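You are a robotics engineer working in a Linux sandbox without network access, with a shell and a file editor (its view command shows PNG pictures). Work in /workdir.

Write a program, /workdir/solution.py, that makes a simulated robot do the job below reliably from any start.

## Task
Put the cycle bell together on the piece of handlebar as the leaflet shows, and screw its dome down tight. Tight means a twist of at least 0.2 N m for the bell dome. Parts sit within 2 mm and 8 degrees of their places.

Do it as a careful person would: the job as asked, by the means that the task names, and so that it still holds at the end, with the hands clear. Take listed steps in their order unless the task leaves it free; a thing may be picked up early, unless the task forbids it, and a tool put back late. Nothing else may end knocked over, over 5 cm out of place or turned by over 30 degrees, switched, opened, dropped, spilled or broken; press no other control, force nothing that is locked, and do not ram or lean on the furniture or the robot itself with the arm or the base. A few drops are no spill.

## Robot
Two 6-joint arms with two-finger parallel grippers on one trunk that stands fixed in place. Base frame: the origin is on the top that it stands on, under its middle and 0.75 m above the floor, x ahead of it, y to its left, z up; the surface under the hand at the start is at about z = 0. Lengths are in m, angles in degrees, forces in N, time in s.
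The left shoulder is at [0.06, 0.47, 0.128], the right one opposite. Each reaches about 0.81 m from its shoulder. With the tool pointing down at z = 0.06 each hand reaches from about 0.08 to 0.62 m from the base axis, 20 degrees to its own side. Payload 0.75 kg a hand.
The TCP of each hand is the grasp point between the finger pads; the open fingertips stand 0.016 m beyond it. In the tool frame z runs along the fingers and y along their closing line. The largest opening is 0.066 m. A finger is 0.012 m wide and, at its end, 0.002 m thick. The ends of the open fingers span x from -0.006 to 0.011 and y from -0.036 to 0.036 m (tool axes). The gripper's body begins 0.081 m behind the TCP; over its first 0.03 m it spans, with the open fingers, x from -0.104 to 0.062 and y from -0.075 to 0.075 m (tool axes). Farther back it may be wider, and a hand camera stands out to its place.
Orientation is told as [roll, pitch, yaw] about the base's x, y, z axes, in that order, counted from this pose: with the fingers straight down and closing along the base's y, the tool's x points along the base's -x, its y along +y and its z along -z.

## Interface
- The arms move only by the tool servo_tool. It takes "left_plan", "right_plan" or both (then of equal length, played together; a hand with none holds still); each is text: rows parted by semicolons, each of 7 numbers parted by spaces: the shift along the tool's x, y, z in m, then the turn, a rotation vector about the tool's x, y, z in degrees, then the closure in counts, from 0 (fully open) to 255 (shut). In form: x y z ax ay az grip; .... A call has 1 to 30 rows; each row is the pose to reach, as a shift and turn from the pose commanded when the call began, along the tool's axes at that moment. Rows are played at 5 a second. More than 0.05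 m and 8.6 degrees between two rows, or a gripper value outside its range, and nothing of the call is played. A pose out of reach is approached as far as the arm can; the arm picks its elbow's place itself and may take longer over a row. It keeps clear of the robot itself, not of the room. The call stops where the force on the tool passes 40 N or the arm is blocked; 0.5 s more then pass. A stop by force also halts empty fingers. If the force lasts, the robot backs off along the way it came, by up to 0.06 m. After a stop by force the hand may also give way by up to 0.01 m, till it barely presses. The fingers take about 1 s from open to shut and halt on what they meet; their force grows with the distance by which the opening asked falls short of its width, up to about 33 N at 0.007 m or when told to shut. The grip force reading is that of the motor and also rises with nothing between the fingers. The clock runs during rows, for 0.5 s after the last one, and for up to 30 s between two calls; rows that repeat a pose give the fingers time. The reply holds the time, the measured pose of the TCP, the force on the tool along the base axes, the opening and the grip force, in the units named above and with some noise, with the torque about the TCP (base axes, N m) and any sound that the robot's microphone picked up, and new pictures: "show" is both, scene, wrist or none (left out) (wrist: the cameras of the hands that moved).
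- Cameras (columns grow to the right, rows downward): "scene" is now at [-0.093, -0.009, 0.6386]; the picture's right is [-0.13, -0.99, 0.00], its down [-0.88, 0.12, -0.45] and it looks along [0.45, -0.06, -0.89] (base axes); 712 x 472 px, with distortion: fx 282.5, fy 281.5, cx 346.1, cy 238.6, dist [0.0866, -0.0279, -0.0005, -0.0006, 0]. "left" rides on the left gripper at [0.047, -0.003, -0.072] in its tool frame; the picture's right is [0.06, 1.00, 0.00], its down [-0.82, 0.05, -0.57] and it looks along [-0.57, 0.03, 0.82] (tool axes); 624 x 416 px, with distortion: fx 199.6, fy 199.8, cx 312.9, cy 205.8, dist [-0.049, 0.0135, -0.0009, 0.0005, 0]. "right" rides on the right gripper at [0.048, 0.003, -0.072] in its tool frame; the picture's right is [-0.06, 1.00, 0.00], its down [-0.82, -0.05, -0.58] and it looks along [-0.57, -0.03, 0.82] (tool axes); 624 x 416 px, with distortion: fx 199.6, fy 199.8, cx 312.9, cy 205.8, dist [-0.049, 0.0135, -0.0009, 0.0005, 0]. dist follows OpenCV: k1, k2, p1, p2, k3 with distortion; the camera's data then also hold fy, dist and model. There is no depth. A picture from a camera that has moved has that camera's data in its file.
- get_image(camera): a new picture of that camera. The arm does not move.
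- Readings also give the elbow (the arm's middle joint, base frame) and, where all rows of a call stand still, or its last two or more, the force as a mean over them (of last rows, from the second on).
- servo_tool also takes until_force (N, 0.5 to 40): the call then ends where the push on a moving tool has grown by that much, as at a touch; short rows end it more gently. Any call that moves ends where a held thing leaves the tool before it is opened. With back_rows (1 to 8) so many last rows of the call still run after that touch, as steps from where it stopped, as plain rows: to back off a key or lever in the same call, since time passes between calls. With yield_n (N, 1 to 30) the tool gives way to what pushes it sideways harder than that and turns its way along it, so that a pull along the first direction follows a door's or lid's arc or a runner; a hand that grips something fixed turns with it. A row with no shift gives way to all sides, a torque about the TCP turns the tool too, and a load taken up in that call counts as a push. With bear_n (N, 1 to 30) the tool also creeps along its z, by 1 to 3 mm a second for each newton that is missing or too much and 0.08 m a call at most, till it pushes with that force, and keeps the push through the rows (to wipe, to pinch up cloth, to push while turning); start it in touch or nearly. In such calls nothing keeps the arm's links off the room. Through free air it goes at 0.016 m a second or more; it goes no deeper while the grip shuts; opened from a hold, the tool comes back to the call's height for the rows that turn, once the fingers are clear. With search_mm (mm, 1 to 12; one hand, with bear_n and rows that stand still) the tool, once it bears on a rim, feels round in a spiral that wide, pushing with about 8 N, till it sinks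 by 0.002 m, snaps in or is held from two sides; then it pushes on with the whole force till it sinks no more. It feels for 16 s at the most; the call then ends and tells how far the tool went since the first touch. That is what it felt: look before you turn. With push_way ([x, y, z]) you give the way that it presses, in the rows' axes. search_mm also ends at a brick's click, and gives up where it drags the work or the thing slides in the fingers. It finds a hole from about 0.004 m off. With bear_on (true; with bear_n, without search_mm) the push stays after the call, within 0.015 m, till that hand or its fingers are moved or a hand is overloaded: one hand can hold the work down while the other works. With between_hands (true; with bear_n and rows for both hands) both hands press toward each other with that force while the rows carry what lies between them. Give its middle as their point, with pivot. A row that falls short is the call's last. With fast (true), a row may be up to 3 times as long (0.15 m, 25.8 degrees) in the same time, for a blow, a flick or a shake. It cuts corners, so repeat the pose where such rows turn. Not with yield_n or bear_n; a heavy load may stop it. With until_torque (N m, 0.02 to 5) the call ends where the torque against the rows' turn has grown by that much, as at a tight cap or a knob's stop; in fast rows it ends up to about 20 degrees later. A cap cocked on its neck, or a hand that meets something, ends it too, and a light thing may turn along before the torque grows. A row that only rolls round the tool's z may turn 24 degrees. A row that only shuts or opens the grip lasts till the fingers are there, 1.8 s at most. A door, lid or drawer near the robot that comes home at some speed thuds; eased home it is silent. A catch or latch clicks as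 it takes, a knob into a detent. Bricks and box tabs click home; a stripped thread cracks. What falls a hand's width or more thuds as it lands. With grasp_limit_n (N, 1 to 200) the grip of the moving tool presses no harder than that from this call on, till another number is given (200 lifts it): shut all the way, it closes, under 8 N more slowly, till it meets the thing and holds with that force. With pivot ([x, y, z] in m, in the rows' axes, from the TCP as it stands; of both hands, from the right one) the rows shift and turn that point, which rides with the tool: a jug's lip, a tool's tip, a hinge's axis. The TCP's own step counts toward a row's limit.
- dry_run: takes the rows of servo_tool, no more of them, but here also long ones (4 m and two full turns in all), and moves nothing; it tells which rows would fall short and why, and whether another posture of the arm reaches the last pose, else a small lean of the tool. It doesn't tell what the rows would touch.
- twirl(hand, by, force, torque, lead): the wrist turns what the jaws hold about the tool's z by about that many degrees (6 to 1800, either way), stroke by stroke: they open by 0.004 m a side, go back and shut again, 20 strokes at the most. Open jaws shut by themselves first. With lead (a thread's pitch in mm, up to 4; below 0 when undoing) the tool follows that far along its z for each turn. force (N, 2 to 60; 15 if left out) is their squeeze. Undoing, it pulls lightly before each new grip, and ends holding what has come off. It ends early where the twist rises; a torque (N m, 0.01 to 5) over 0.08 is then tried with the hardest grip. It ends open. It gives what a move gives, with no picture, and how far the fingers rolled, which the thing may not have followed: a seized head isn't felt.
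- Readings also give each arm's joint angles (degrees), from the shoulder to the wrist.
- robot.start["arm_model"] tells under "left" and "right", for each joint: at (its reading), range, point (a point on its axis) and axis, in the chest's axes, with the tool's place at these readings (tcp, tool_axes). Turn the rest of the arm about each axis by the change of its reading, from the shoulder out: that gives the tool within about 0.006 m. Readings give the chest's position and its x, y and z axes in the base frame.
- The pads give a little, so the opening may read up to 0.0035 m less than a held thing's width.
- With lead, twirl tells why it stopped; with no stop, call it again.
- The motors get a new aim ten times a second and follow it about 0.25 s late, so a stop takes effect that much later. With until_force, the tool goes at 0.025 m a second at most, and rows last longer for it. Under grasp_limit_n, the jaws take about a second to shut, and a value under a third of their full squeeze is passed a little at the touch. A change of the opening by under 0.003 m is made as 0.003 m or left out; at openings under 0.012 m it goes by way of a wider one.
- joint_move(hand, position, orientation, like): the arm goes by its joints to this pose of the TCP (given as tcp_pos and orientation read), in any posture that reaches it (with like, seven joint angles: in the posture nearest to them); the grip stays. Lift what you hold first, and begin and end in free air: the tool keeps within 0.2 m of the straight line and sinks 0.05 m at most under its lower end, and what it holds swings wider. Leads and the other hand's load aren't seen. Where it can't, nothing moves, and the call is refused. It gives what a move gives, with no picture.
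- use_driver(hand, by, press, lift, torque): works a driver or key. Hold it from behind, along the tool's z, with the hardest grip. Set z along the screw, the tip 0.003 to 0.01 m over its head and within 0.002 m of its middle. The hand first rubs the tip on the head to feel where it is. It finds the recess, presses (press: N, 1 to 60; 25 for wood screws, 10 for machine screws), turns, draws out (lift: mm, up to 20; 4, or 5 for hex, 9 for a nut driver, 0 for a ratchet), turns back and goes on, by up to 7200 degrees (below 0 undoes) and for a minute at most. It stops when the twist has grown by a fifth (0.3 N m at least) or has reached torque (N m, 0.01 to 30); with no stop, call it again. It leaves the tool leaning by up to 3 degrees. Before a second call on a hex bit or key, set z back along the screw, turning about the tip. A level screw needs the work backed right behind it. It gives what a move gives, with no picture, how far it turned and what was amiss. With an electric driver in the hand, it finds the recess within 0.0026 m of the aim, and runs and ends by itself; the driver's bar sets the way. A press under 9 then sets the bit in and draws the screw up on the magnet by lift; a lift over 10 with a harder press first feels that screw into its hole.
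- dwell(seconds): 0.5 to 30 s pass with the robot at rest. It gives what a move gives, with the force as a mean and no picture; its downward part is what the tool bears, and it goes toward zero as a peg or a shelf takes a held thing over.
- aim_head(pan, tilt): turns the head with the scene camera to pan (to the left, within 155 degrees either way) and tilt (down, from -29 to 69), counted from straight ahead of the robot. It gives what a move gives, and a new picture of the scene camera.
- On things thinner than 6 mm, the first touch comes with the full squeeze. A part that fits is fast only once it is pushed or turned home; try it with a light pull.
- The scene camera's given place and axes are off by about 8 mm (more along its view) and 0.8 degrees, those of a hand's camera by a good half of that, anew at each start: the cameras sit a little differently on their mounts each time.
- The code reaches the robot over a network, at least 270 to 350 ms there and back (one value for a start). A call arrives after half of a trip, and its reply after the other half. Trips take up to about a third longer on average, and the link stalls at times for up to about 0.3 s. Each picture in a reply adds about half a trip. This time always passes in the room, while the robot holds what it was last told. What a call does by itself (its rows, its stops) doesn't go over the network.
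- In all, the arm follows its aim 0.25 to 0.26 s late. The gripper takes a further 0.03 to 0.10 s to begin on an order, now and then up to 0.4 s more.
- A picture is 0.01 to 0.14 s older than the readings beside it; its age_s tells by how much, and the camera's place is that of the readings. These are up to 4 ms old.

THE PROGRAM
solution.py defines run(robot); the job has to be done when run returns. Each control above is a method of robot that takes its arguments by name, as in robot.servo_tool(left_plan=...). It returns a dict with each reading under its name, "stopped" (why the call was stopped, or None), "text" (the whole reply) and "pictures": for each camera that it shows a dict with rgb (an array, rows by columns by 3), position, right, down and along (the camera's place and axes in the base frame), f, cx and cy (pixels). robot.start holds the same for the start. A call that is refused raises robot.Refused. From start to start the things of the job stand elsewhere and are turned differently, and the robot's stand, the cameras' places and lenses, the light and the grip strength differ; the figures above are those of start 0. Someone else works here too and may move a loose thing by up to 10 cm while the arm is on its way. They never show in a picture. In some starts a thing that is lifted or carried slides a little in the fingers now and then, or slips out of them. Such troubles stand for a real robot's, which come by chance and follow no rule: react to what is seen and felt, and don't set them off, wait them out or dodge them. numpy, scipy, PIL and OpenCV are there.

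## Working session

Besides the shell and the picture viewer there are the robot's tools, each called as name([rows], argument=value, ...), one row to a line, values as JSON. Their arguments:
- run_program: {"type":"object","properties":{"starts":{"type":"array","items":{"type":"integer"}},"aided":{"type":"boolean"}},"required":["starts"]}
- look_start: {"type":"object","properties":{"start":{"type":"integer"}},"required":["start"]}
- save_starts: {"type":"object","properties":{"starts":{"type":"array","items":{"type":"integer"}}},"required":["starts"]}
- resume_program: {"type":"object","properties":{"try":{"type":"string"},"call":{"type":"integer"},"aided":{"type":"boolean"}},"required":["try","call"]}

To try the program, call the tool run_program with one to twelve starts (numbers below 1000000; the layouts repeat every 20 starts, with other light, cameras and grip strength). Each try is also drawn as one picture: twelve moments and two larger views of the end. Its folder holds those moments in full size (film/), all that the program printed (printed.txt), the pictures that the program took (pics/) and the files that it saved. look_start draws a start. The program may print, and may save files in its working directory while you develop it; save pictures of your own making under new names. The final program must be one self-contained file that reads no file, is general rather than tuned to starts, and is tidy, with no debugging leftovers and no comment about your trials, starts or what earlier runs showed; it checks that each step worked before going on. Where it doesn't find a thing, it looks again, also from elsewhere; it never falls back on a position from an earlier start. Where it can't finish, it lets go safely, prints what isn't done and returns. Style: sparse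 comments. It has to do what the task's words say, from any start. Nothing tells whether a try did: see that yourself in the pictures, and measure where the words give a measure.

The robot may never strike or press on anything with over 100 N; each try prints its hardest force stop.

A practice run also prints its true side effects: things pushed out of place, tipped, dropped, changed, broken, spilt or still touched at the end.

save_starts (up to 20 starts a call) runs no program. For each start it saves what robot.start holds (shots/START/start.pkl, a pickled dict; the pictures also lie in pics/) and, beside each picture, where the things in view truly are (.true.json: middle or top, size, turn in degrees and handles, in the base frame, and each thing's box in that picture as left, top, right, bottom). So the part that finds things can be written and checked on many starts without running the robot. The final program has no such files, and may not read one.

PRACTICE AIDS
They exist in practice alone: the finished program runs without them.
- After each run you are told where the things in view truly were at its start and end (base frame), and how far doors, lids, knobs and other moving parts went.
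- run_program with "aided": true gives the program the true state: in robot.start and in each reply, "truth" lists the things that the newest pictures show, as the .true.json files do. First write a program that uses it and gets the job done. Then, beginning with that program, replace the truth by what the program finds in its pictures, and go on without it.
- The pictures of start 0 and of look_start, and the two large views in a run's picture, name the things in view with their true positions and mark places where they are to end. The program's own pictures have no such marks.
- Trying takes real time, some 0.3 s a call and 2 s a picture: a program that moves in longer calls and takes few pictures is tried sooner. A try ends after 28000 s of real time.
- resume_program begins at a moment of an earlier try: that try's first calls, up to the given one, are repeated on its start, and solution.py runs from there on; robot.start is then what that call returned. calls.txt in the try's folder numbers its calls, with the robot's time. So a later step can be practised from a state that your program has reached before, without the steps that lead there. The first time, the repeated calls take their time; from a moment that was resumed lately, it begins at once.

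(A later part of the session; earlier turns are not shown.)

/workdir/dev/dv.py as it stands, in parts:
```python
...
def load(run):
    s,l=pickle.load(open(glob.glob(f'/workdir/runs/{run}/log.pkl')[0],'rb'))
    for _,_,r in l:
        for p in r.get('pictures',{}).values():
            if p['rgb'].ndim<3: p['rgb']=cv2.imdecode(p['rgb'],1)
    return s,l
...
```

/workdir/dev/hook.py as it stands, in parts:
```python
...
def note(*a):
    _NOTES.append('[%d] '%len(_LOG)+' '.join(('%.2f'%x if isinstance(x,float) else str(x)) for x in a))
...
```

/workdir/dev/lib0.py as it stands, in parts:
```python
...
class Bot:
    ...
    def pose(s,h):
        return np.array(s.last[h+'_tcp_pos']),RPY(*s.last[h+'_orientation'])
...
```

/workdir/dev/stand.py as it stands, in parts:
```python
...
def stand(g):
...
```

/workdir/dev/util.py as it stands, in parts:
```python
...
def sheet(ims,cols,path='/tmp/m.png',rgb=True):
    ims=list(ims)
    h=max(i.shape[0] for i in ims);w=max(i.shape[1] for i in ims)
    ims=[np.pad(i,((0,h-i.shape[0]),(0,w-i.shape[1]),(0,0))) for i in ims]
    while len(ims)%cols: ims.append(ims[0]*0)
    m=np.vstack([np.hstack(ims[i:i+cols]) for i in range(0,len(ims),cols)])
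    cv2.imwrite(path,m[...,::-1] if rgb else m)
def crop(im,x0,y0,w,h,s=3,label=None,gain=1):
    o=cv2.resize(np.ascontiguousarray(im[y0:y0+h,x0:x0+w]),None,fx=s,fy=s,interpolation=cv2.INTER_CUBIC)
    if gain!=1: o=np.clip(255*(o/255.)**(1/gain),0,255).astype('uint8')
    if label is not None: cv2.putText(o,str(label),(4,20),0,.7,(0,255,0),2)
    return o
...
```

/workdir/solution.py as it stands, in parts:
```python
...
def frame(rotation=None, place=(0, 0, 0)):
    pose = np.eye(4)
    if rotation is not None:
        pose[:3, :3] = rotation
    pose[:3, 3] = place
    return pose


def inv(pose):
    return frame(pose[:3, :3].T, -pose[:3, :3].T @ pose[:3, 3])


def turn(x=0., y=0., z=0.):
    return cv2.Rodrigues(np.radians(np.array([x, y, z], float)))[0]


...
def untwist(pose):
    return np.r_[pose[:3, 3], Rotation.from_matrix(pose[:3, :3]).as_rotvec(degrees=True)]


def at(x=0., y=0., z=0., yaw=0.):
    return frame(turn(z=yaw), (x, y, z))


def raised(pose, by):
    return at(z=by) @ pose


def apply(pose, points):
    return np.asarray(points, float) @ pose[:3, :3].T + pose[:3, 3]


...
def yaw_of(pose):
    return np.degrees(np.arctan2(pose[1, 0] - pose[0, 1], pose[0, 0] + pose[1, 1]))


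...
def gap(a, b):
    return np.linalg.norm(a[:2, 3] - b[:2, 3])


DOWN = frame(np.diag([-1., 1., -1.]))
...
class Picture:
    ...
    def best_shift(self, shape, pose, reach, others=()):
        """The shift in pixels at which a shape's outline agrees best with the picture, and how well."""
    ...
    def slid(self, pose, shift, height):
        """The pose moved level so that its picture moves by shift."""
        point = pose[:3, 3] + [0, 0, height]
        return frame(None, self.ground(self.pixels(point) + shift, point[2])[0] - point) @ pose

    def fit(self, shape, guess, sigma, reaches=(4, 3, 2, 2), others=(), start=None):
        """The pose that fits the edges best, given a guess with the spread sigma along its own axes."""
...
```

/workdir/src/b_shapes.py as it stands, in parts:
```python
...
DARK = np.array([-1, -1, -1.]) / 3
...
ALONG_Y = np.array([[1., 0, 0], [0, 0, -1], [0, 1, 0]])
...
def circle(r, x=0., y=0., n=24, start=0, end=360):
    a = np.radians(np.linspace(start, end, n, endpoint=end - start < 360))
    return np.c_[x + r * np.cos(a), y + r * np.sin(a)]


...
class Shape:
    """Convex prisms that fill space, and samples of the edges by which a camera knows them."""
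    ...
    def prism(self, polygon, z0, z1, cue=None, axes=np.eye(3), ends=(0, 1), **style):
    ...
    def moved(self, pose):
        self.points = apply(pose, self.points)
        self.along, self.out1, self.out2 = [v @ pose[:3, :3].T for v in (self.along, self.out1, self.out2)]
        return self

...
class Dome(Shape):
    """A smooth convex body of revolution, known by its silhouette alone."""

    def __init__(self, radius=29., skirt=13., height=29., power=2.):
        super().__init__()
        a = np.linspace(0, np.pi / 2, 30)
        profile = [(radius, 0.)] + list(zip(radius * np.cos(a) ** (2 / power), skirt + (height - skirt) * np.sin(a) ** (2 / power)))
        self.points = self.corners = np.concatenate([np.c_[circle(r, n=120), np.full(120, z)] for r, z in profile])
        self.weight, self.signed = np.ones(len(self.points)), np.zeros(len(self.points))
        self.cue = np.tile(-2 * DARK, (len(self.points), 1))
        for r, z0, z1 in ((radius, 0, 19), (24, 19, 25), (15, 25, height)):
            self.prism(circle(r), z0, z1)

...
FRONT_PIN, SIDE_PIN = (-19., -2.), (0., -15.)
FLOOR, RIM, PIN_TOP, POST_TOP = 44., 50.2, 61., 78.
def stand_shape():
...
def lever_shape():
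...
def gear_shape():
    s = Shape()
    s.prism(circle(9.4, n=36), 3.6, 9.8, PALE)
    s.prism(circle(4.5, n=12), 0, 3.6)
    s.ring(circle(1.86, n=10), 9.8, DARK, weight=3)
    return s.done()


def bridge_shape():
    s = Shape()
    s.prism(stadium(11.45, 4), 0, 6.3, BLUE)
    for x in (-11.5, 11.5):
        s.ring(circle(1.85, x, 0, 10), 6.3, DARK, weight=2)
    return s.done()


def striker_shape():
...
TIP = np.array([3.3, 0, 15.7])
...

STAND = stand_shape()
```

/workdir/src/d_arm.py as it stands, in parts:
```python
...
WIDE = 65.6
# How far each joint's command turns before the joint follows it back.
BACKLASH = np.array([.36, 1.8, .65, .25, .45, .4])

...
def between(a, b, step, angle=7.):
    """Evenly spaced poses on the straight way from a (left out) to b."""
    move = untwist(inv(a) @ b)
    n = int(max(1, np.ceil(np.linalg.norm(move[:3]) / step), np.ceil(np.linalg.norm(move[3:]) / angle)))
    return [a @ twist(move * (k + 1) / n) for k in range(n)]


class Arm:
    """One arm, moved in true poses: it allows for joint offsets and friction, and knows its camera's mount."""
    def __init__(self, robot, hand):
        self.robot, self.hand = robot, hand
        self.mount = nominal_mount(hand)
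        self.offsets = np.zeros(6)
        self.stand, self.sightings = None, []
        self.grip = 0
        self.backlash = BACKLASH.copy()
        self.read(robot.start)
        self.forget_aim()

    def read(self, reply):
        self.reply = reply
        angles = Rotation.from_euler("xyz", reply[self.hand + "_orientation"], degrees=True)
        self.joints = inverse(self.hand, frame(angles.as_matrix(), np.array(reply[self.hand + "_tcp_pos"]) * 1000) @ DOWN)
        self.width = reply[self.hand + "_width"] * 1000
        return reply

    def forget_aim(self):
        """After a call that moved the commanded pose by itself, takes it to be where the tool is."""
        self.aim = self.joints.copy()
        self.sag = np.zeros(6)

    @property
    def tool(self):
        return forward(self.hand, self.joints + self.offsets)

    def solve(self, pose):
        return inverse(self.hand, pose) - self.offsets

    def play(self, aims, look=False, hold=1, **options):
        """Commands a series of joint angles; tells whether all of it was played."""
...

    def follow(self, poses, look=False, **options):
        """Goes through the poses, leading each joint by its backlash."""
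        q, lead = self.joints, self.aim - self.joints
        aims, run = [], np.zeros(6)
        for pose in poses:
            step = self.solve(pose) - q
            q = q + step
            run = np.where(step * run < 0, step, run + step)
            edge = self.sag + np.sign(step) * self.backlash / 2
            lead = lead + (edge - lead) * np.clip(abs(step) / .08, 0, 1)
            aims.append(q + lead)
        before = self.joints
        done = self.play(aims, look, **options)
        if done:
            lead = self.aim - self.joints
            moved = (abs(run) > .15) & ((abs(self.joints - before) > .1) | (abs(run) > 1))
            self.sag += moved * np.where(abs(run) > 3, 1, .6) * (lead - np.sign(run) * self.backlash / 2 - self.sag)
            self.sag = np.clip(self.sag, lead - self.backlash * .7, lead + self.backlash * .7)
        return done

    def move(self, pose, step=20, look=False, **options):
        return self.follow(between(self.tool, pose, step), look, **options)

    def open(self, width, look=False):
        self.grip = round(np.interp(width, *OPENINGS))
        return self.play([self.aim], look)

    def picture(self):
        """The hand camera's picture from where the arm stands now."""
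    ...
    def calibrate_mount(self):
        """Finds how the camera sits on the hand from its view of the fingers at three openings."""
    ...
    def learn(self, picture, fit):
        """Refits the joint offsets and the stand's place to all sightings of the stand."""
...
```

View /tmp/m.png

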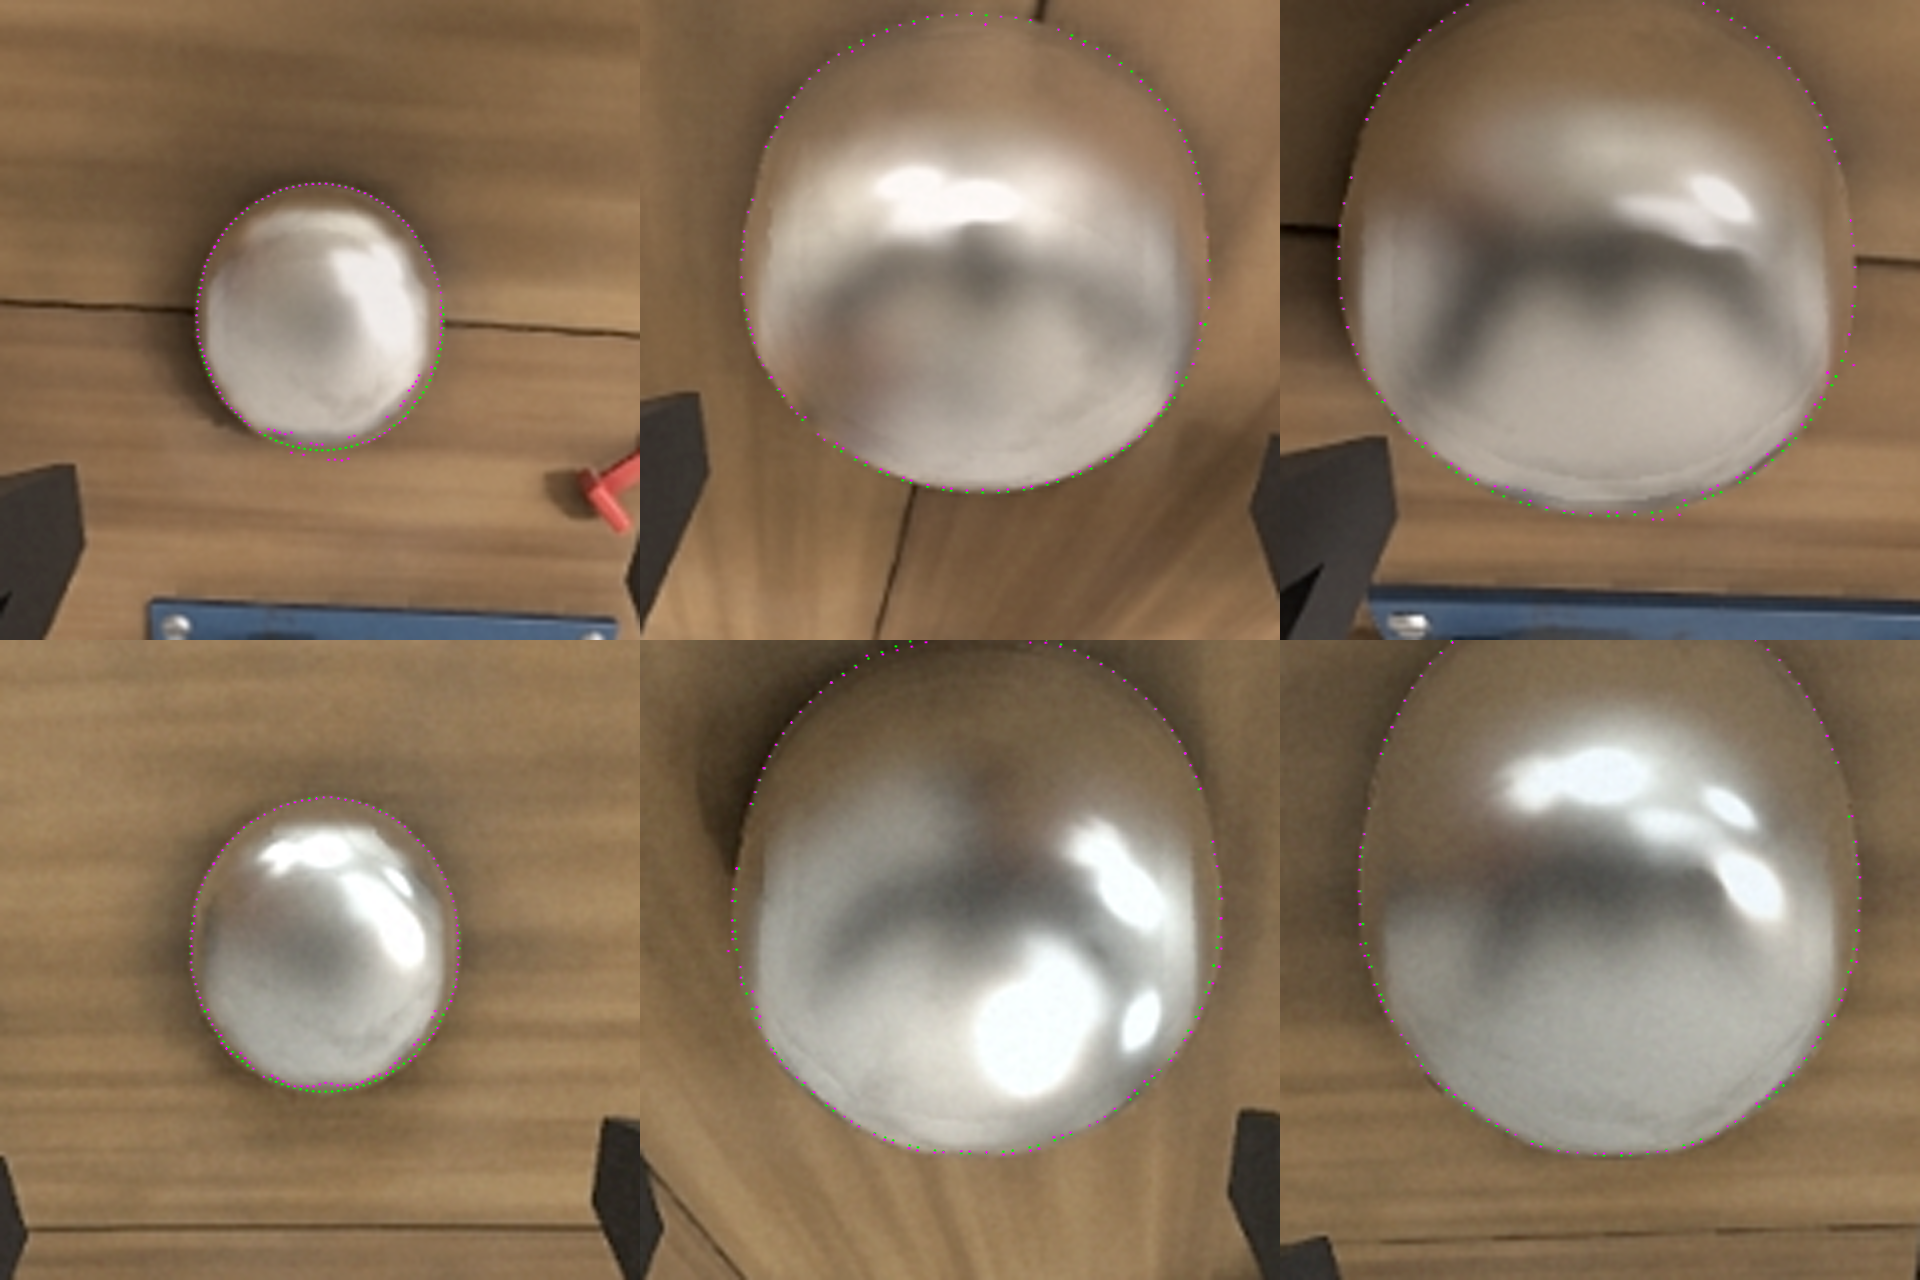

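```bash
cd /workdir; python3 - <<'E'
p='/workdir/src/b_shapes.py'; s=open(p).read()
s=s.replace("radius=29., skirt=13., height=29., power=2.","radius=29.3, skirt=10., height=29., power=2.35")
s=s.replace('''STAND = stand_shape()
''','''@lru_cache(None)
def gripper_points(width):
    """Points on the gripper's surface, the closer together the nearer the fingertips."""
    def slab(z, x0, x1, y0, y1, step):
        xs, ys = [np.linspace(a, b, int((b - a) / step) + 2) for a, b in ((x0, x1), (y0, y1))]
        return [(x, y, z) for x in xs for y in ys if x in (x0, x1) or y in (y0, y1)]

    sections = np.array([[-81, -26, 26, 8, 40], [-29.5, -18, 17, 4, 21.6], [15.7, -1.8, 8.4, 0, 2.2]])
    finger = []
    for z in (15.7, 13, 10, 6, 2, -3, -8, -14, -20, -30, -42, -55, -68):
        finger += slab(z, *[np.interp(z, sections[:, 0], c) for c in sections.T[1:]], 3.5 if z > -25 else 12)
    finger = np.array(finger) + [0, width / 2, 0]
    body = [(x, y, -81) for x in np.linspace(-104, 62, 12) for y in np.linspace(-75, 75, 11)]
    body += slab(-111, -104, 62, -75, 75, 30) + slab(-150, -104, 62, -50, 50, 40) + slab(-66, 36, 64, -18, 18, 12)
    return np.r_[finger, finger * [1, -1, 1], body]


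def block(polygon, z0, z1, axes=np.eye(3)):
    s = Shape()
    s.prism(polygon, z0, z1, DARK, axes)
    return s.done()


STAND = stand_shape()
MAST = block(circle(55, n=12), 0, 700)
# The leaflet leans back from its front edge, which runs along y through the origin.
LEAFLET = block(np.array([[0, 0], [200, 0], [155, 268]]), -215, 215, ALONG_Y)

# goal: pose on the stand; period: turn after which the part looks the same (0: round);
# entry: height above the goal at which it meets its pin; depth: the fingertips' height on it;
# width: its size between the fingers; turns: the tool's yaws on it, at the goal, with their costs.
Part = namedtuple("Part", "name shape goal period entry depth width turns")
LEVER = Part("thumb lever", lever_shape(), at(*FRONT_PIN, FLOOR), 360, 17, 4.5, 8.7,
             [(a + b, abs(b) / 10 + a / 180) for a in (0, 180) for b in (-30, -15, 0, 15, 30)])
GEAR = Part("gear wheel", gear_shape(), at(*SIDE_PIN, FLOOR), 0, 17, 5, 17,
            [(a + b, abs(b) / 10 + (a < 0)) for a in (90, -90) for b in (-30, -15, 0, 15, 30)])
BRIDGE = Part("gear bridge", bridge_shape(), at(-9.5, -8.5, 54, -34.4), 180, 7, 1.5, 31, [(90, 0), (-90, 1)])
STRIKER = Part("striker", striker_shape(), at(0, 0, 47.5, 90), 180, 30.5, 13, 11, [(0, 0), (180, 0)])
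DOME = Part("dome", Dome(), at(0, 0, 52), 0, 8, 5, 58, [(a, 0) for a in range(-180, 180, 30)])
PARTS = LEVER, GEAR, BRIDGE, STRIKER, DOME
''')
open(p,'w').write(s)
p='/workdir/src/d_arm.py'; s=open(p).read()
a=s.index("    def follow("); b=s.index("    def move(")
s=s[:a]+'''    def follow(self, path, look=False, **options):
        """Goes through a series of joint angles, leading each joint by its backlash."""
        before = q = self.joints
        lead, run, aims = self.aim - q, np.zeros(6), []
        for target in path:
            step, q = target - q, target
            run = np.where(step * run < 0, step, run + step)
            edge = self.lead[:, 0] + np.sign(run) * self.lead[:, 1] * np.where(abs(run) < .3, .85, 1)
            lead = lead + (edge - lead) * np.clip(abs(step) / .04, 0, 1) * (np.sign(run) * (edge - lead) > 0)
            aims.append(q + lead)
        done = self.play(aims, look, **options)
        if done:
            self.learn_backlash(run, self.joints - before)
        return done

    def learn_backlash(self, asked, moved):
        """A Kalman filter for each joint on the middle and the half width of its dead band."""
        for j in range(6):
            self.doubt[j] += np.diag([.0003, .0001]) * (1 + abs(moved[1:3]).sum())
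            way = np.array([1, np.sign(asked[j])])
            miss = self.aim[j] - self.joints[j] - way @ self.lead[j]
            if abs(asked[j]) > 1 or moved[j] * way[1] > .1 or miss * way[1] > 0:
                gain = self.doubt[j] @ way / (way @ self.doubt[j] @ way + .15 ** 2)
                self.lead[j] += gain * miss
                self.doubt[j] -= np.outer(gain, way @ self.doubt[j])
        self.lead[:, 1] = np.clip(self.lead[:, 1], BACKLASH / 4, BACKLASH * 2)

'''+s[b:]
s=s.replace("return self.follow(between(self.tool, pose, step), look, **options)","return self.follow([self.solve(p) for p in between(self.tool, pose, step)], look, **options)")
s=s.replace("        self.backlash = BACKLASH.copy()\n","        self.lead = np.c_[np.zeros(6), BACKLASH]\n        self.doubt = np.array([np.diag([1, (b / 2) ** 2]) for b in BACKLASH])\n")
s=s.replace("        self.sag = np.zeros(6)\n","        self.doubt[:, 0, 0] += BACKLASH ** 2\n")
s=s.replace("# How far each joint's command turns before the joint follows it back.\nBACKLASH = np.array([.36, 1.8, .65, .25, .45, .4])","# How far each joint trails its command, at first guess.\nBACKLASH = np.array([.16, .7, .3, .12, .2, .18])")
open(p,'w').write(s)
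E
cat > dev/exp3.py <<'E'
def truth_of(robot,name):
    for t in robot.start['truth']:
        if t['name']==name: return np.array(t['centre'])*1000,t['yaw']
def grasp_of(part,yaw,lean=0):
    return at(0,0,part.depth,yaw)@frame(turn(y=lean))@DOWN@frame(None,-TIP)
def sight(arm,learn=True,others=()):
    pic=arm.picture(); g=arm.stand
    if len(arm.sightings)<3:
        s,sc=pic.best_shift(STAND,g,30); g2=pic.slid(g,s,20)
        f=pic.fit(STAND,g,[15,15,10,4,4,4],(10,8,6,4,3,2,2),start=g2)
    else: f=pic.fit(STAND,g,[1,1,1,.3,.3,.3],(4,3,2,2),others)
    note('  sight',untwist(inv(g)@f.pose),f.quality,f.seen)
    if learn: arm.learn(pic,f)
    return f.pose
def travel(arm,T,h=125):
    a=arm.tool; up=lambda P:raised(P,max(0,h-P[2,3]))
    qa,qb=arm.solve(up(a)),arm.solve(up(T)); n=int(max(abs(qb-qa).max()/7,gap(a,T)/30))+1
    arm.follow([arm.solve(p) for p in between(a,up(a),20)]+list(np.linspace(qa,qb,n+1)[1:])+[arm.solve(p) for p in between(up(T),T,20)],look=True)
def locate(arm,part,W,R):
    pic=arm.picture(); s,sc=pic.best_shift(part.shape,W,R); 
    f=pic.fit(part.shape,W,[R/2,R/2,1,.3,.3,8 if part.period else .01],(5,4,3,2,2),start=pic.slid(W,s,5))
    note('  locate',part.name,untwist(inv(W)@f.pose),'sc',sc,'q',f.quality,f.seen,'z',f.pose[2,3])
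    return at(*f.pose[:3,3],yaw_of(f.pose))
def inhand(arm,part,held,sg=(1,1,.7,1.5,1.5,3)):
    W=arm.tool@held; sg=np.array(sg,float); sg[5]*=1 if part.period else .001
    f=arm.picture().fit(part.shape,W,sg,(4,3,2,2))
    note('  held',untwist(inv(W)@f.pose),f.quality,f.seen)
    return inv(arm.tool)@f.pose
def do(arm,part,W,pick_yaw,place_yaw,off=(0,0)):
    note('=====',part.name)
    G=grasp_of(part,pick_yaw)
    arm.open(min(WIDE,part.width+16))
    travel(arm,raised(W@G,45)); W=locate(arm,part,W,20)
    for h,step in ((20,10),(6,4),(0,1.5),(0,.5),(0,.5)):
        arm.move(raised(W@G,h),step,look=h>0)
        if h>0: W=locate(arm,part,W,4)
        e=untwist(inv(G)@inv(W)@arm.tool); note('  at',h,e)
        if h==0 and np.abs(e[:3]).max()<1: break
    held=inv(arm.tool)@W
    arm.open(0); note('  width',arm.width,arm.reply[arm.hand+'_finger_force'])
    held[1,3]=0
    arm.move(raised(arm.tool,30),10,look=True); held=inhand(arm,part,held); note('  width',arm.width,'tip in part',apply(inv(held),TIP))
    goal=part.goal if part.period else part.goal@at(yaw=place_yaw-pick_yaw)
    if part.period==180 and place_yaw!=pick_yaw: goal=goal@at(yaw=180)
    goal=at(*off)@goal
    travel(arm,raised(arm.stand@goal@inv(held),part.entry+(18 if part is STRIKER else 25)),135)
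    for h,step in ((8,3),(4,.7),(3,.4),(3,.3),(3,.3),(3,.3),(3,.3)):
        held=inhand(arm,part,held,(.5,.5,.3,.5,.5,1)); S=sight(arm,False,[(part.shape,arm.tool@held)])
        e=untwist(inv(S@goal)@arm.tool@held); e[:3]=(inv(S)@arm.tool@held-goal)[:3,3]; note('  over',e,'above pin',e[2]-part.entry)
        if h==3 and np.hypot(*e[:2])<.5 and e[2]-part.entry<5: break
        arm.move(raised(S@goal@inv(held),part.entry+h),step,look=True)
    def state(tag):
        hh=inhand(arm,part,held,(.5,.5,.5,1.5,1.5,3)); S=sight(arm,False,[(part.shape,arm.tool@held)]); e=untwist(inv(S@goal)@arm.tool@hh); e[:3]=(inv(S)@arm.tool@hh-goal)[:3,3]
        note(' ',tag,e,'F',arm.reply[arm.hand+'_wrist_force']); return e
    lead=arm.lead.copy()
    arm.move(raised(S@goal@inv(held),part.entry-5),.6,look=True); state('entered')
    if part is DOME:
        arm.lead=lead
        r=arm.read(arm.robot.servo_tool(**{arm.hand+'_plan':';'.join(['0 0 0 0 0 0 255']*10)},bear_n=4,show='wrist')); state('borne')
        for k in range(4):
            r=arm.read(arm.robot.twirl(hand=arm.hand,by=720,force=20,torque=.3,lead=.7)); note(r['text'].split('\n')[-8:],r['stopped']); state('twirled')
            if r['stopped']: break
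        arm.forget_aim(); arm.grip=0
    else:
        arm.move(raised(S@goal@inv(held),-2),2,look=True); state('down')
        arm.lead=lead
        arm.open(part.width+5,look=True); note('  width',arm.width)
    arm.move(raised(arm.tool,40),4,look=True)
    S=sight(arm,False); f=arm.picture().fit(part.shape,S@goal,[1,1,3,2,2,8 if part.period else .01],(6,4,3,2,2)); note('  RESULT',(inv(S)@f.pose)[:3,3],untwist(inv(S@goal)@f.pose)[3:],f.quality)
def run(robot):
    arm=Arm(robot,'right'); o=Arm(robot,'left'); o.move(at(280,380,250)@DOWN,40)
    arm.calibrate_mount(); st=(275,30); arm.stand=at(*st)
    for yaw,z in ((0,130),(70,110),(-60,110),(0,110)):
        arm.move(at(st[0],st[1],z,yaw)@DOWN,35,look=True); sight(arm)
    def W(n):
        c,y=truth_of(robot,n); return at(c[0],c[1],0,y)
    do(arm,LEVER,W('red thumb lever')@at(0,5,0,84.4),0,0)
    do(arm,GEAR,at(*W('cream gear wheel')[:2,3]),90,90)
    do(arm,BRIDGE,W('blue gear bridge'),90,90)
    do(arm,STRIKER,W('bell striker'),0,0)
    do(arm,DOME,at(*W('bell dome')[:2,3]),90,0)
    note(arm.lead.T)
E
cat src/[a-d]_*.py dev/exp3.py dev/hook.py > solution.py
```

```text
(no output)
```

run_program(starts=[18], aided=true)

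```text
start 18: the program ran to its end; ended at 390 s after 105 calls; force stops 0; side effects: none; picture: runs/009_start18/film.png
truly, at the start (base frame, m): red thumb lever middle [0.346, -0.049, 0.008], turned 93.0 degrees; cream gear wheel middle [0.237, -0.126, 0.005], turned 178.0 degrees; blue gear bridge middle [0.214, -0.076, 0.003], turned -42.0 degrees; bell striker middle [0.166, 0.066, 0.011], turned 144.0 degrees; bell dome middle [0.092, -0.154, 0.015], turned 158.0 degrees; striker rest middle [0.235, -0.18, 0.01], turned -90.0 degrees; bell leaflet middle [0.499, 0.048, 0.133], turned -95.0 degrees
truly, at the end (base frame, m): red thumb lever middle [0.251, 0.026, 0.054], turned -80.0 degrees; cream gear wheel middle [0.275, 0.015, 0.051], turned 176.0 degrees; blue gear bridge middle [0.265, 0.021, 0.06], turned -34.0 degrees; bell striker middle [0.275, 0.03, 0.06], turned 90.0 degrees; bell dome middle [0.275, 0.03, 0.069], turned 63.0 degrees; bell leaflet middle [0.499, 0.048, 0.133], turned -95.0 degrees; striker rest middle [0.235, -0.18, 0.01], turned -90.0 degrees; scrap tray middle [0.27, 0.57, 0.013], turned -90.0 degrees; cracked seal middle [0.365, 0.64, 0.007], turned -90.0 degrees
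calls 105 pics 79 t 389.8 cpu 4
```

```bash
cd /workdir; cat runs/009*/notes.txt | cut -c1-400
```

```text
[5]   sight [-0.29  3.53  2.77  0.81 -0.21 -2.67] 0.82 332.76
[6]   sight [-0.25  0.18  0.07  0.04  0.1  -0.02] 0.74 323.94
[7]   sight [-0.44 -0.58 -0.02 -0.05  0.31 -0.1 ] 0.77 328.47
[8]   sight [ 0.25 -0.32 -0.13 -0.04 -0.06  0.06] 0.82 308.34
[8] ===== thumb lever
[11]   locate thumb lever [ 1.04  0.86 -0.02  0.04 -0.02 -2.58] sc 0.87 q 0.81 166.25 z -0.02
[12]   locate thumb lever [ 0.45 -0.01 -0.46  0.01  0.01 -0.1 ] sc 0.88 q 0.75 164.27 z -0.48
[12]   at 20 [  0.9    1.55 -18.22  -0.17  -0.07   0.08]
[13]   locate thumb lever [-0.26  0.47  0.35  0.03 -0.03  0.23] sc 0.84 q 0.74 164.27 z -0.12
[13]   at 6 [-0.94 -0.45 -4.75 -0.07 -0.07  0.3 ]
[14]   at 0 [-1.01  0.08 -0.05 -0.07 -0.07  0.3 ]
[15]   at 0 [ 0.16 -0.23  0.76  0.13  0.02 -0.3 ]
[16]   width 7.60 32.80
[17]   held [ 0.4   0.07  0.23  0.14 -0.32 -0.98] 0.64 101.51
[17]   width 7.60 tip in part [-0.54 -0.07  3.52]
[19]   held [-0.07 -0.2  -0.02  0.01 -0.08  0.27] 0.18 100.51
[19]   sight [ 0.44 -1.05  0.07 -0.08 -0.07  0.03] 0.81 187.95
[19]   over [-2.59 -1.63 35.94 -0.64  0.1   0.58] above pin 18.94
[20]   held [ 0.11 -0.63  0.02 -0.02 -0.03  1.05] 0.26 96.50
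[20]   sight [ 0.14 -0.91 -0.08 -0.01 -0.06  0.05] 0.82 189.58
[20]   over [-0.73  0.87 28.44  0.17 -0.23  1.1 ] above pin 11.44
[21]   held [ 0.09 -0.11  0.02 -0.01 -0.04  1.22] 0.32 103.48
[21]   sight [ 0.09 -0.98 -0.08 -0.07 -0.07  0.09] 0.83 185.28
[21]   over [-0.15  0.49 19.79  0.12  0.12  1.08] above pin 2.79
[22]   held [ 0.13  0.23 -0.12 -0.01 -0.01  1.95] 0.48 101.47
[22]   sight [ 0.32 -0.9   0.22 -0.04 -0.05  0.06] 0.80 184.67
[22]   over [ 0.4  -0.91 19.07 -0.31 -0.    2.07] above pin 2.07
[23]   held [-0.    0.39 -0.19 -0.01 -0.05  1.78] 0.59 101.47
[23]   sight [ 0.07 -0.97  0.02 -0.04 -0.03 -0.  ] 0.82 184.44
[23]   over [-0.27  0.19 17.88 -0.02  0.09  1.8 ] above pin 0.88
[24]   held [ 0.01  0.26 -0.24 -0.75  0.15  1.29] 0.61 106.44
[24]   sight [ 0.12 -0.97  0.13 -0.08 -0.02  0.08] 0.80 178.73
[24]   entered [-0.48  0.23 10.83 -0.64  0.1   1.11] F [1.4, 2.9, 1.9]
[25]   held [ 0.02  0.25 -0.27 -0.76  0.17  1.31] 0.58 106.44
[25]   sight [-0.1  -0.94  0.08 -0.04 -0.03  0.01] 0.81 164.01
[25]   down [ 0.01  0.35  2.23 -0.51 -0.09  1.21] F [0.8, 2.0, 14.8]
[26]   width 13.70
[27]   sight [ 0.27 -0.83  0.18 -0.01 -0.06  0.03] 0.80 225.42
[27]   RESULT [-19.01  -1.61  46.37] [ 0.67 -2.52  4.29] 0.71
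[27] ===== gear wheel
[29]   locate gear wheel [-1.72  0.15 -0.46  0.01  0.01 -0.  ] sc 0.93 q 0.68 100.99 z -0.46
[30]   locate gear wheel [ 0.22 -0.21  0.31 -0.    0.01 -0.  ] sc 0.94 q 0.74 100.99 z -0.15
[30]   at 20 [  3.15   0.84 -20.35   0.03  -0.04   0.12]
[31]   locate gear wheel [-0.19 -0.11  0.22 -0.01 -0.    0.  ] sc 0.90 q 0.69 100.99 z 0.07
[31]   at 6 [ 1.    1.2  -4.72 -0.18  0.36  0.11]
[32]   at 0 [-0.07  0.52  2.2  -0.18  0.36  0.  ]
[33]   at 0 [-0.59 -0.87 -2.07  0.12 -0.74 -0.09]
[34]   at 0 [ 0.82  0.71 -0.1   0.33  0.07  0.41]
[35]   width 16.20 33.20
[36]   held [ 0.    0.35  0.07  0.01 -0.03  0.  ] 0.68 62.77
[36]   width 16.20 tip in part [-0.04 -1.19  5.04]
[37]   held [-0.01 -0.04  0.04  0.02  0.01 -0.  ] 0.66 62.77
[37]   sight [ 0.38  0.6  -0.04  0.09 -0.03  0.03] 0.74 249.52
[37]   over [ 0.89 -0.45 42.83  0.11  0.1   0.2 ] above pin 25.83
[38]   held [-0.    0.02  0.    0.01  0.    0.  ] 0.51 62.77
[38]   sight [ 0.51  0.41  0.31  0.04 -0.05  0.04] 0.73 240.73
[38]   over [-2.09  0.03 23.68  0.07  0.11  0.1 ] above pin 6.68
[39]   held [ 0.01 -0.03  0.01 -0.   -0.   -0.  ] 0.58 62.77
[39]   sight [ 0.49  0.   -0.01  0.   -0.13  0.08] 0.75 229.24
[39]   over [-0.54  0.13 17.62 -0.4   0.29  0.16] above pin 0.62
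[40]   held [ 0.   -0.02  0.02 -0.   -0.01 -0.  ] 0.59 62.77
[40]   sight [ 0.52  0.14 -0.02  0.05 -0.07  0.02] 0.77 230.13
[40]   over [ 0.38  0.13 17.75 -0.24 -0.08 -0.18] above pin 0.75
[41]   held [-0.   -0.02  0.03 -0.04 -0.06  0.  ] 0.57 62.77
[41]   sight [ 0.57  0.3   0.2   0.09 -0.04  0.01] 0.75 229.73
[41]   entered [ 0.23  0.23 15.85  0.07 -0.27 -0.17] F [2.6, 6.0, 1.3]
[42]   held [ 0.04 -0.13 -0.01  0.22  0.02 -0.  ] 0.41 62.77
[42]   sight [ 0.22  0.23  0.05  0.04 -0.05  0.03] 0.70 212.40
[42]   down [ 0.2   0.37  1.44  0.38  0.01 -0.18] F [0.3, 0.3, 16.3]
[43]   width 22.10
[44]   sight [ 0.63  0.38  0.02  0.05 -0.13  0.04] 0.76 270.32
[44]   RESULT [  0.35 -14.45  44.44] [0.13 0.15 0.  ] 0.58
[44] ===== gear bridge
[46]   locate gear bridge [-0.41 -0.06 -0.43  0.04 -0.   -2.43] sc 0.98 q 0.91 122.77 z -0.43
[47]   locate gear bridge [-0.19 -0.28  0.14 -0.02  0.    0.16] sc 0.99 q 0.97 122.77 z -0.29
[47]   at 20 [  0.15  -0.14 -16.87   0.28   0.32   0.25]
[48]   locate gear bridge [-0.07  0.28  0.23 -0.01  0.01  0.02] sc 0.99 q 0.96 122.77 z -0.06
[48]   at 6 [-0.43 -0.29 -7.82 -0.13  0.12  0.17]
[49]   at 0 [-0.39 -0.3   0.39 -0.13 -0.08  0.26]
[50]   width 29.70 32.80
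[51]   held [ 0.09  0.22  0.3  -1.13  0.21 -0.13] 0.88 87.16
[51]   width 30.30 tip in part [-0.09  0.18  0.8 ]
[52]   held [ 0.03 -0.04  0.04 -0.08  0.01 -0.01] 0.75 82.38
[52]   sight [ 0.18 -0.06  0.07  0.09  0.02  0.02] 0.78 237.36
[52]   over [-2.87  0.58 29.24 -0.23  0.    0.22] above pin 22.24
[53]   held [-0.02 -0.03  0.03 -0.09  0.01  0.08] 0.81 82.38
[53]   sight [ 0.3  -0.15 -0.06  0.05  0.01  0.02] 0.75 227.00
[53]   over [ 1.3  -0.44 14.52 -0.4  -0.05  0.11] above pin 7.52
[54]   held [-0.03 -0.01  0.03 -0.09  0.01  0.08] 0.83 82.38
[54]   sight [ 0.15  0.01 -0.01  0.06  0.02 -0.02] 0.76 219.64
[54]   over [ 0.44  0.33  7.36 -0.09 -0.05  0.24] above pin 0.36
[55]   held [-0.02 -0.03  0.01  0.01  0.01 -0.04] 0.90 82.38
[55]   sight [ 0.25 -0.2  -0.22  0.04  0.01  0.04] 0.73 217.94
[55]   over [-0.65 -0.49  7.81 -0.27 -0.12  0.14] above pin 0.81
[56]   held [ 0.03  0.01  0.02 -0.06  0.01 -0.04] 0.81 82.38
[56]   sight [ 0.09 -0.13  0.15  0.07 -0.01  0.  ] 0.75 225.15
[56]   over [-0.42  1.35 12.42  0.04  0.18 -0.25] above pin 5.42
[57]   held [ 0.   -0.03  0.02 -0.09 -0.    0.1 ] 0.81 82.38
[57]   sight [ 0.02 -0.1   0.17  0.07  0.04  0.04] 0.76 224.61
[57]   over [ 0.    1.37 12.29  0.18  0.13 -0.18] above pin 5.29
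[58]   held [ 0.05 -0.03  0.03 -0.06  0.02  0.04] 0.79 82.38
[58]   sight [-0.03  0.12  0.15  0.08  0.04  0.04] 0.73 225.60
[58]   over [ 2.13  0.25 11.44  0.31 -0.14  0.35] above pin 4.44
[60]   held [-0.24  0.06 -0.04 -0.19 -0.2  -0.41] 0.69 86.38
[60]   sight [ 0.17 -0.06 -0.05  0.07  0.06  0.02] 0.75 212.97
[60]   entered [-0.16  0.41  1.74 -0.46 -0.06 -0.51] F [0.0, 1.3, 1.9]
[61]   held [-0.14  0.06 -0.04  0.41 -0.11 -0.31] 0.66 82.38
[61]   sight [ 0.01 -0.1   0.16  0.08  0.03 -0.  ] 0.75 212.83
[61]   down [-0.11  0.21  1.1   0.62  0.14 -0.38] F [2.3, 6.7, 3.0]
[62]   width 35.50
[63]   sight [ 0.13 -0.06  0.18  0.11  0.06  0.06] 0.82 254.38
[63]   RESULT [-9.18 -8.34 54.95] [0.7  0.55 0.11] 0.69
[63] ===== striker
[65]   locate striker [ 1.07  0.63 -0.09 -0.    0.03 -2.08] sc 0.56 q 0.61 203.78 z -0.09
[66]   locate striker [-0.04  0.17 -0.07 -0.    0.04 -0.11] sc 0.58 q 0.59 203.93 z -0.16
[66]   at 20 [  0.22   0.08 -18.84  -0.17  -0.05   0.01]
[67]   locate striker [ 0.17  0.19  0.03  0.01  0.05 -0.03] sc 0.60 q 0.58 202.18 z -0.13
[67]   at 6 [ 0.83 -0.5  -4.91 -0.27  0.14 -0.02]
[68]   at 0 [ 0.96 -0.32  0.6  -0.07  0.04 -0.02]
[69]   width 10.30 33.00
[70]   held [ 1.48 -0.05  1.95  0.11 -1.12  0.12] 0.55 154.40
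[70]   width 10.30 tip in part [-2.24  0.06 10.5 ]
[71]   held [ 0.02  0.02  0.19  0.01 -0.17 -0.25] 0.51 152.40
[71]   sight [ 0.1   0.24  0.2   0.12 -0.12 -0.  ] 0.78 207.51
[71]   over [-0.22  1.07 48.39  0.13 -0.02 -0.16] above pin 17.89
[72]   held [-0.05 -0.01  0.13  0.   -0.06  0.09] 0.47 153.40
[72]   sight [ 0.21  0.49  0.13  0.08 -0.1   0.02] 0.78 196.46
[72]   over [ 0.74 -0.4  37.9   0.11 -0.11 -0.09] above pin 7.40
[73]   held [-0.05  0.01  0.11 -0.02 -0.01  0.05] 0.52 153.40
[73]   sight [ 0.03  0.48 -0.06  0.08 -0.09  0.02] 0.79 195.32
[73]   over [ 1.25 -0.88 34.8  -0.01 -0.02 -0.03] above pin 4.30
[74]   held [-0.06 -0.    0.09  0.01  0.01 -0.03] 0.47 153.40
[74]   sight [ 0.05  0.37  0.1   0.07 -0.11  0.09] 0.75 186.64
[74]   over [ 0.22  2.22 32.81 -0.19 -0.32 -0.13] above pin 2.31
[75]   held [-0.04 -0.    0.06 -0.    0.07 -0.03] 0.50 153.40
[75]   sight [ 0.22  0.39  0.05  0.08 -0.12 -0.03] 0.77 195.81
[75]   over [-1.2  -0.69 31.88  0.22  0.45  0.35] above pin 1.38
[76]   held [-0.04 -0.01  0.08  0.    0.04  0.  ] 0.50 151.40
[76]   sight [ 0.3   0.32 -0.    0.1  -0.15  0.03] 0.77 194.52
[76]   over [-0.07  0.34 32.87 -0.15  0.02 -0.2 ] above pin 2.37
[77]   held [-0.12  0.03  0.14 -0.02  0.15 -0.  ] 0.50 151.40
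[77]   sight [ 0.17  0.4   0.06  0.08 -0.11 -0.01] 0.77 189.07
[77]   entered [ 0.26 -0.32 25.85 -0.21  0.15 -0.15] F [-1.5, -0.6, -2.4]
[78]   held [-0.11  0.01  0.19 -0.03  0.12  0.02] 0.38 152.40
[78]   sight [-0.36  0.6   0.   -0.   -0.11 -0.  ] 0.74 161.92
[78]   down [ 0.3   0.72  4.22 -0.02 -0.47  0.28] F [0.4, 2.1, 13.0]
[79]   width 16.50
[80]   sight [ 0.03  0.73 -0.02  0.13 -0.07  0.02] 0.75 242.39
[80]   RESULT [-0.07 -0.21 48.47] [ 0.46  0.79 -0.17] 0.62
[80] ===== dome
[82]   locate dome [-1.5  -0.06 -0.9   0.04 -0.01  0.  ] sc 0.90 q 0.68 120.00 z -0.90
[83]   locate dome [-0.03 -0.16  1.21  0.01 -0.01 -0.  ] sc 0.89 q 0.75 120.00 z 0.31
[83]   at 20 [  1.28  -0.79 -18.08   0.11  -0.03   0.2 ]
[84]   locate dome [-0.25 -0.06  0.64 -0.01 -0.01  0.  ] sc 0.85 q 0.76 117.00 z 0.95
[84]   at 6 [ 0.58 -0.02 -3.81  0.11 -0.13  0.19]
[85]   at 0 [0.5  0.28 1.19 0.1  0.07 0.19]
[86]   at 0 [-1.02  0.18 -2.99  0.11 -0.53  0.09]
[87]   at 0 [-0.3  -0.31 -0.01 -0.   -0.03 -0.01]
[88]   width 58.20 32.60
[89]   held [ 0.05 -0.03 -0.14 -0.56 -0.2   0.  ] 0.52 98.00
[89]   width 58.20 tip in part [-0.03  0.29  5.15]
[91]   held [-0.08  0.21  0.79  0.09  0.06  0.  ] 0.81 96.00
[91]   sight [ 0.13 -0.09 -0.25 -0.06 -0.01  0.03] 0.78 173.29
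[91]   over [ 0.83  2.18 42.23  0.12  0.82  0.27] above pin 34.23
[92]   held [ 0.    0.18  0.08 -0.08  0.03 -0.  ] 0.94 96.00
[92]   sight [ 0.2  -0.06 -0.24 -0.04  0.02  0.12] 0.78 149.90
[92]   over [-0.71 -0.4   5.96 -0.33 -0.37 -0.31] above pin -2.04
[93]   held [ 0.    0.1  -0.27 -0.16  0.01 -0.  ] 0.93 97.00
[93]   sight [-0.2   0.19 -0.09 -0.02  0.03  0.03] 0.80 150.89
[93]   over [-0.98 -0.68  8.44 -0.38 -0.57  0.77] above pin 0.44
[94]   held [-0.01  0.02 -0.07 -0.11  0.03 -0.  ] 0.93 97.00
[94]   sight [ 0.08 -0.04 -0.12 -0.01  0.02  0.03] 0.79 150.20
[94]   over [-1.04 -0.86  7.08 -0.3  -0.15  0.39] above pin -0.92
[95]   held [-0.04 -0.05  0.02 -0.11  0.01 -0.  ] 0.86 96.00
[95]   sight [ 0.28  0.33 -0.07 -0.01  0.02  0.03] 0.77 152.67
[95]   over [-0.43 -1.39 11.84 -0.   -0.35 -0.12] above pin 3.84
[96]   held [ 0.05  0.04 -0.01 -0.13  0.05 -0.  ] 0.91 96.00
[96]   sight [-0.06 -0.15 -0.26 -0.02  0.02  0.04] 0.77 152.78
[96]   over [-1.08  0.66 12.   -0.33  0.22 -0.12] above pin 4.00
[97]   held [-0.02  0.01 -0.01 -0.1   0.01 -0.  ] 0.93 96.00
[97]   sight [ 0.04  0.06 -0.12 -0.02  0.04  0.04] 0.79 150.69
[97]   over [-1.04 -0.57  7.67 -0.32 -0.07  0.28] above pin -0.33
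[99]   held [ 0.06 -0.11 -0.17 -0.94  0.   -0.  ] 0.95 96.00
[99]   sight [-0.17  0.06 -0.15 -0.04  0.03  0.05] 0.76 150.89
[99]   entered [-0.54 -0.01  4.61 -0.97  0.04  0.27] F [-1.5, -4.8, 7.2]
[100]   held [ 0.06 -0.11 -0.17 -0.83 -0.07 -0.  ] 0.94 96.00
[100]   sight [-0.27  0.07 -0.05 -0.02  0.05  0.05] 0.78 150.89
[100]   borne [-0.49  0.01  4.6  -0.94 -0.05  0.27] F [-4.6, -10.6, 2.6]
[101] ['right_finger_force: 0.0', 'right_joint angles: [66.9, 41.9, 0.0, 53.0, 0.0, 84.5, 136.8]', 'right_elbow: [0.1561, -0.2451, 0.312]', 'chest position: [-0.0, 0.0001, 0.128]', 'chest axes: [[1.0, 0.0, 0.0], [0.0, 1.0, 0.0], [0.0, 0.0, 1.0]]', 'head pan, tilt: [-34.3, 63.3]', 'fingers rolled: 263.0', 'strokes: 5'] None
[102]   held [ 0.12 -0.24 -0.08  0.05  0.26 -0.  ] 0.18 108.00
[102]   sight [-0.39 -0.15 -0.18 -0.02 -0.01  0.  ] 0.70 93.68
[102]   twirled [ -1.03   3.28  11.38  -0.52   0.86 -67.19] F [-0.7, 0.0, 0.3]
[103] STOPPED the grip shut on nothing
[103] ['right_joint angles: [66.7, 40.8, 0.0, 52.5, 0.7, 84.6, 171.6]', 'right_elbow: [0.155, -0.249, 0.316]', 'chest position: [-0.0, 0.0001, 0.128]', 'chest axes: [[1.0, 0.0, 0.0001], [0.0, 1.0, 0.0], [-0.0001, 0.0, 1.0]]', 'head pan, tilt: [-34.3, 63.3]', 'fingers rolled: 108.0', 'strokes: 2', 'stopped: the grip shut on nothing'] the grip shut on nothing
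[104]   held [-0.01  0.18 -0.1  -0.34  0.18  0.  ] 0.15 78.00
[104]   sight [-1.   -1.48 -1.51 -0.1  -0.06  0.05] 0.46 106.78
[104]   twirled [   2.29    7.16   26.13   -2.26    2.66 -102.32] F [-1.4, -0.8, 6.5]
[105]   sight [-0.99 -0.04 -0.16 -0.01  0.    0.01] 0.46 344.48
[105]   RESULT [ 0.48  0.29 55.22] [0.94 0.38 0.  ] 0.80
[105] [[-0.05 -0.59 -0.06  0.14 -0.13 -0.15]
 [ 0.13  0.99  0.11  0.08  0.08  0.19]]
```

```bash
cd /workdir; cat > /tmp/a.py <<'E'
exec(open('/workdir/dev/dv.py').read())
s,l=load('009*')
for k in range(96,105):
    n,a,r=l[k]; print(k+1,n,{x:(y if 'plan' not in x else y[-70:]) for x,y in a.items()},r.get('t'),r.get('right_tcp_pos'),r.get('right_orientation'),r.get('right_wrist_force'),r.get('right_wrist_torque'),r.get('right_width'),{x:y for x,y in r.items() if not x.startswith(('left','right','chest','head','text','truth','pict','t'))})
    print('    ',[(t['centre'],t['yaw'],t['tilt']) for t in r.get('truth',[]) if 'dome' in t['name']])
ids=(17,19,23,25,27,36,40,42,44,51,55,61,63,70,76,78,80,89,99,105)
sheet([crop(l[k-1][2]['pictures']['right']['rgb'],212,60,200,160,2,k) for k in ids],5)
E
python3 /tmp/a.py
```

```text
97 servo_tool {'right_plan': '30 -0.2689 255;-0.000232 -0.001380 0.002693 0.5367 -0.4130 -0.2689 255', 'show': 'wrist'} 256.8 [0.2762, 0.0313, 0.0827] [0.7, -0.9, -2.4] [1.0, 1.6, 0.6] [-0.03, 0.05, -0.01] 0.0578 {'stopped': None}
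     [([0.274, 0.029, 0.073], 71.0, 0)]
98 servo_tool {'right_plan': '468 0.4658 255;-0.000694 0.001476 -0.012366 -0.9563 -0.6468 0.4658 255', 'show': 'wrist'} 260.5 [0.2773, 0.0314, 0.0885] [0.5, -1.2, -2.9] [-0.5, -2.6, -1.1] [0.06, 0.04, 0.02] 0.0578 {'stopped': None}
     [([0.276, 0.029, 0.079], 70.0, 1)]
99 servo_tool {'right_plan': '6332 -0.3334 255;0.001913 -0.000536 0.019932 0.5508 0.6332 -0.3334 255', 'show': 'wrist'} 265.4 [0.2765, 0.0319, 0.0798] [0.8, -1.2, -2.4] [-1.5, -4.8, 7.2] [-0.23, 0.0, 0.02] 0.0578 {'stopped': None}
     [([0.275, 0.03, 0.07], 71.0, 0)]
100 servo_tool {'right_plan': ' 0 255;0 0 0 0 0 0 255;0 0 0 0 0 0 255;0 0 0 0 0 0 255;0 0 0 0 0 0 255', 'bear_n': 4, 'show': 'wrist'} 268.4 [0.2765, 0.0319, 0.0799] [0.8, -1.1, -2.4] [-4.6, -10.6, 2.6] [0.01, -0.07, -0.06] 0.0578 {'stopped': None}
     [([0.275, 0.03, 0.07], 71.0, 0)]
101 twirl {'hand': 'right', 'by': 720, 'force': 20, 'torque': 0.3, 'lead': 0.7} 338.0 [0.2742, 0.032, 0.0864] [0.5, 0.4, -69.9] [-0.7, 0.0, 0.3] [0.11, -0.01, 0.01] 0.066 {'stopped': None, 'fingers rolled': 263.0, 'strokes': 5}
     [([0.275, 0.03, 0.069], 171.0, 0)]
102 get_image {'camera': 'right'} None None None None None None {'stopped': None}
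     [([0.275, 0.03, 0.069], 171.0, 0)]
103 twirl {'hand': 'right', 'by': 720, 'force': 20, 'torque': 0.3, 'lead': 0.7} 386.1 [0.2749, 0.0342, 0.0998] [-0.3, 2.2, -105.0] [-1.4, -0.8, 6.5] [0.13, 0.35, 0.02] 0.0253 {'stopped': 'the grip shut on nothing', 'fingers rolled': 108.0, 'strokes': 2}
     [([0.275, 0.03, 0.069], 63.0, 0)]
104 get_image {'camera': 'right'} None None None None None None {'stopped': None}
     [([0.275, 0.03, 0.069], 63.0, 0)]
105 servo_tool {'right_plan': '0.1794 -0.0322 0;0.001404 -0.000281 -0.041700 -0.0165 0.1794 -0.0322 0', 'show': 'wrist'} 389.8 [0.2739, 0.0336, 0.1439] [-0.4, 2.6, -104.9] [-4.6, -8.5, -1.9] [0.1, -0.09, -0.02] 0.0658 {'stopped': None}
     [([0.275, 0.03, 0.069], 63.0, 0)]
```

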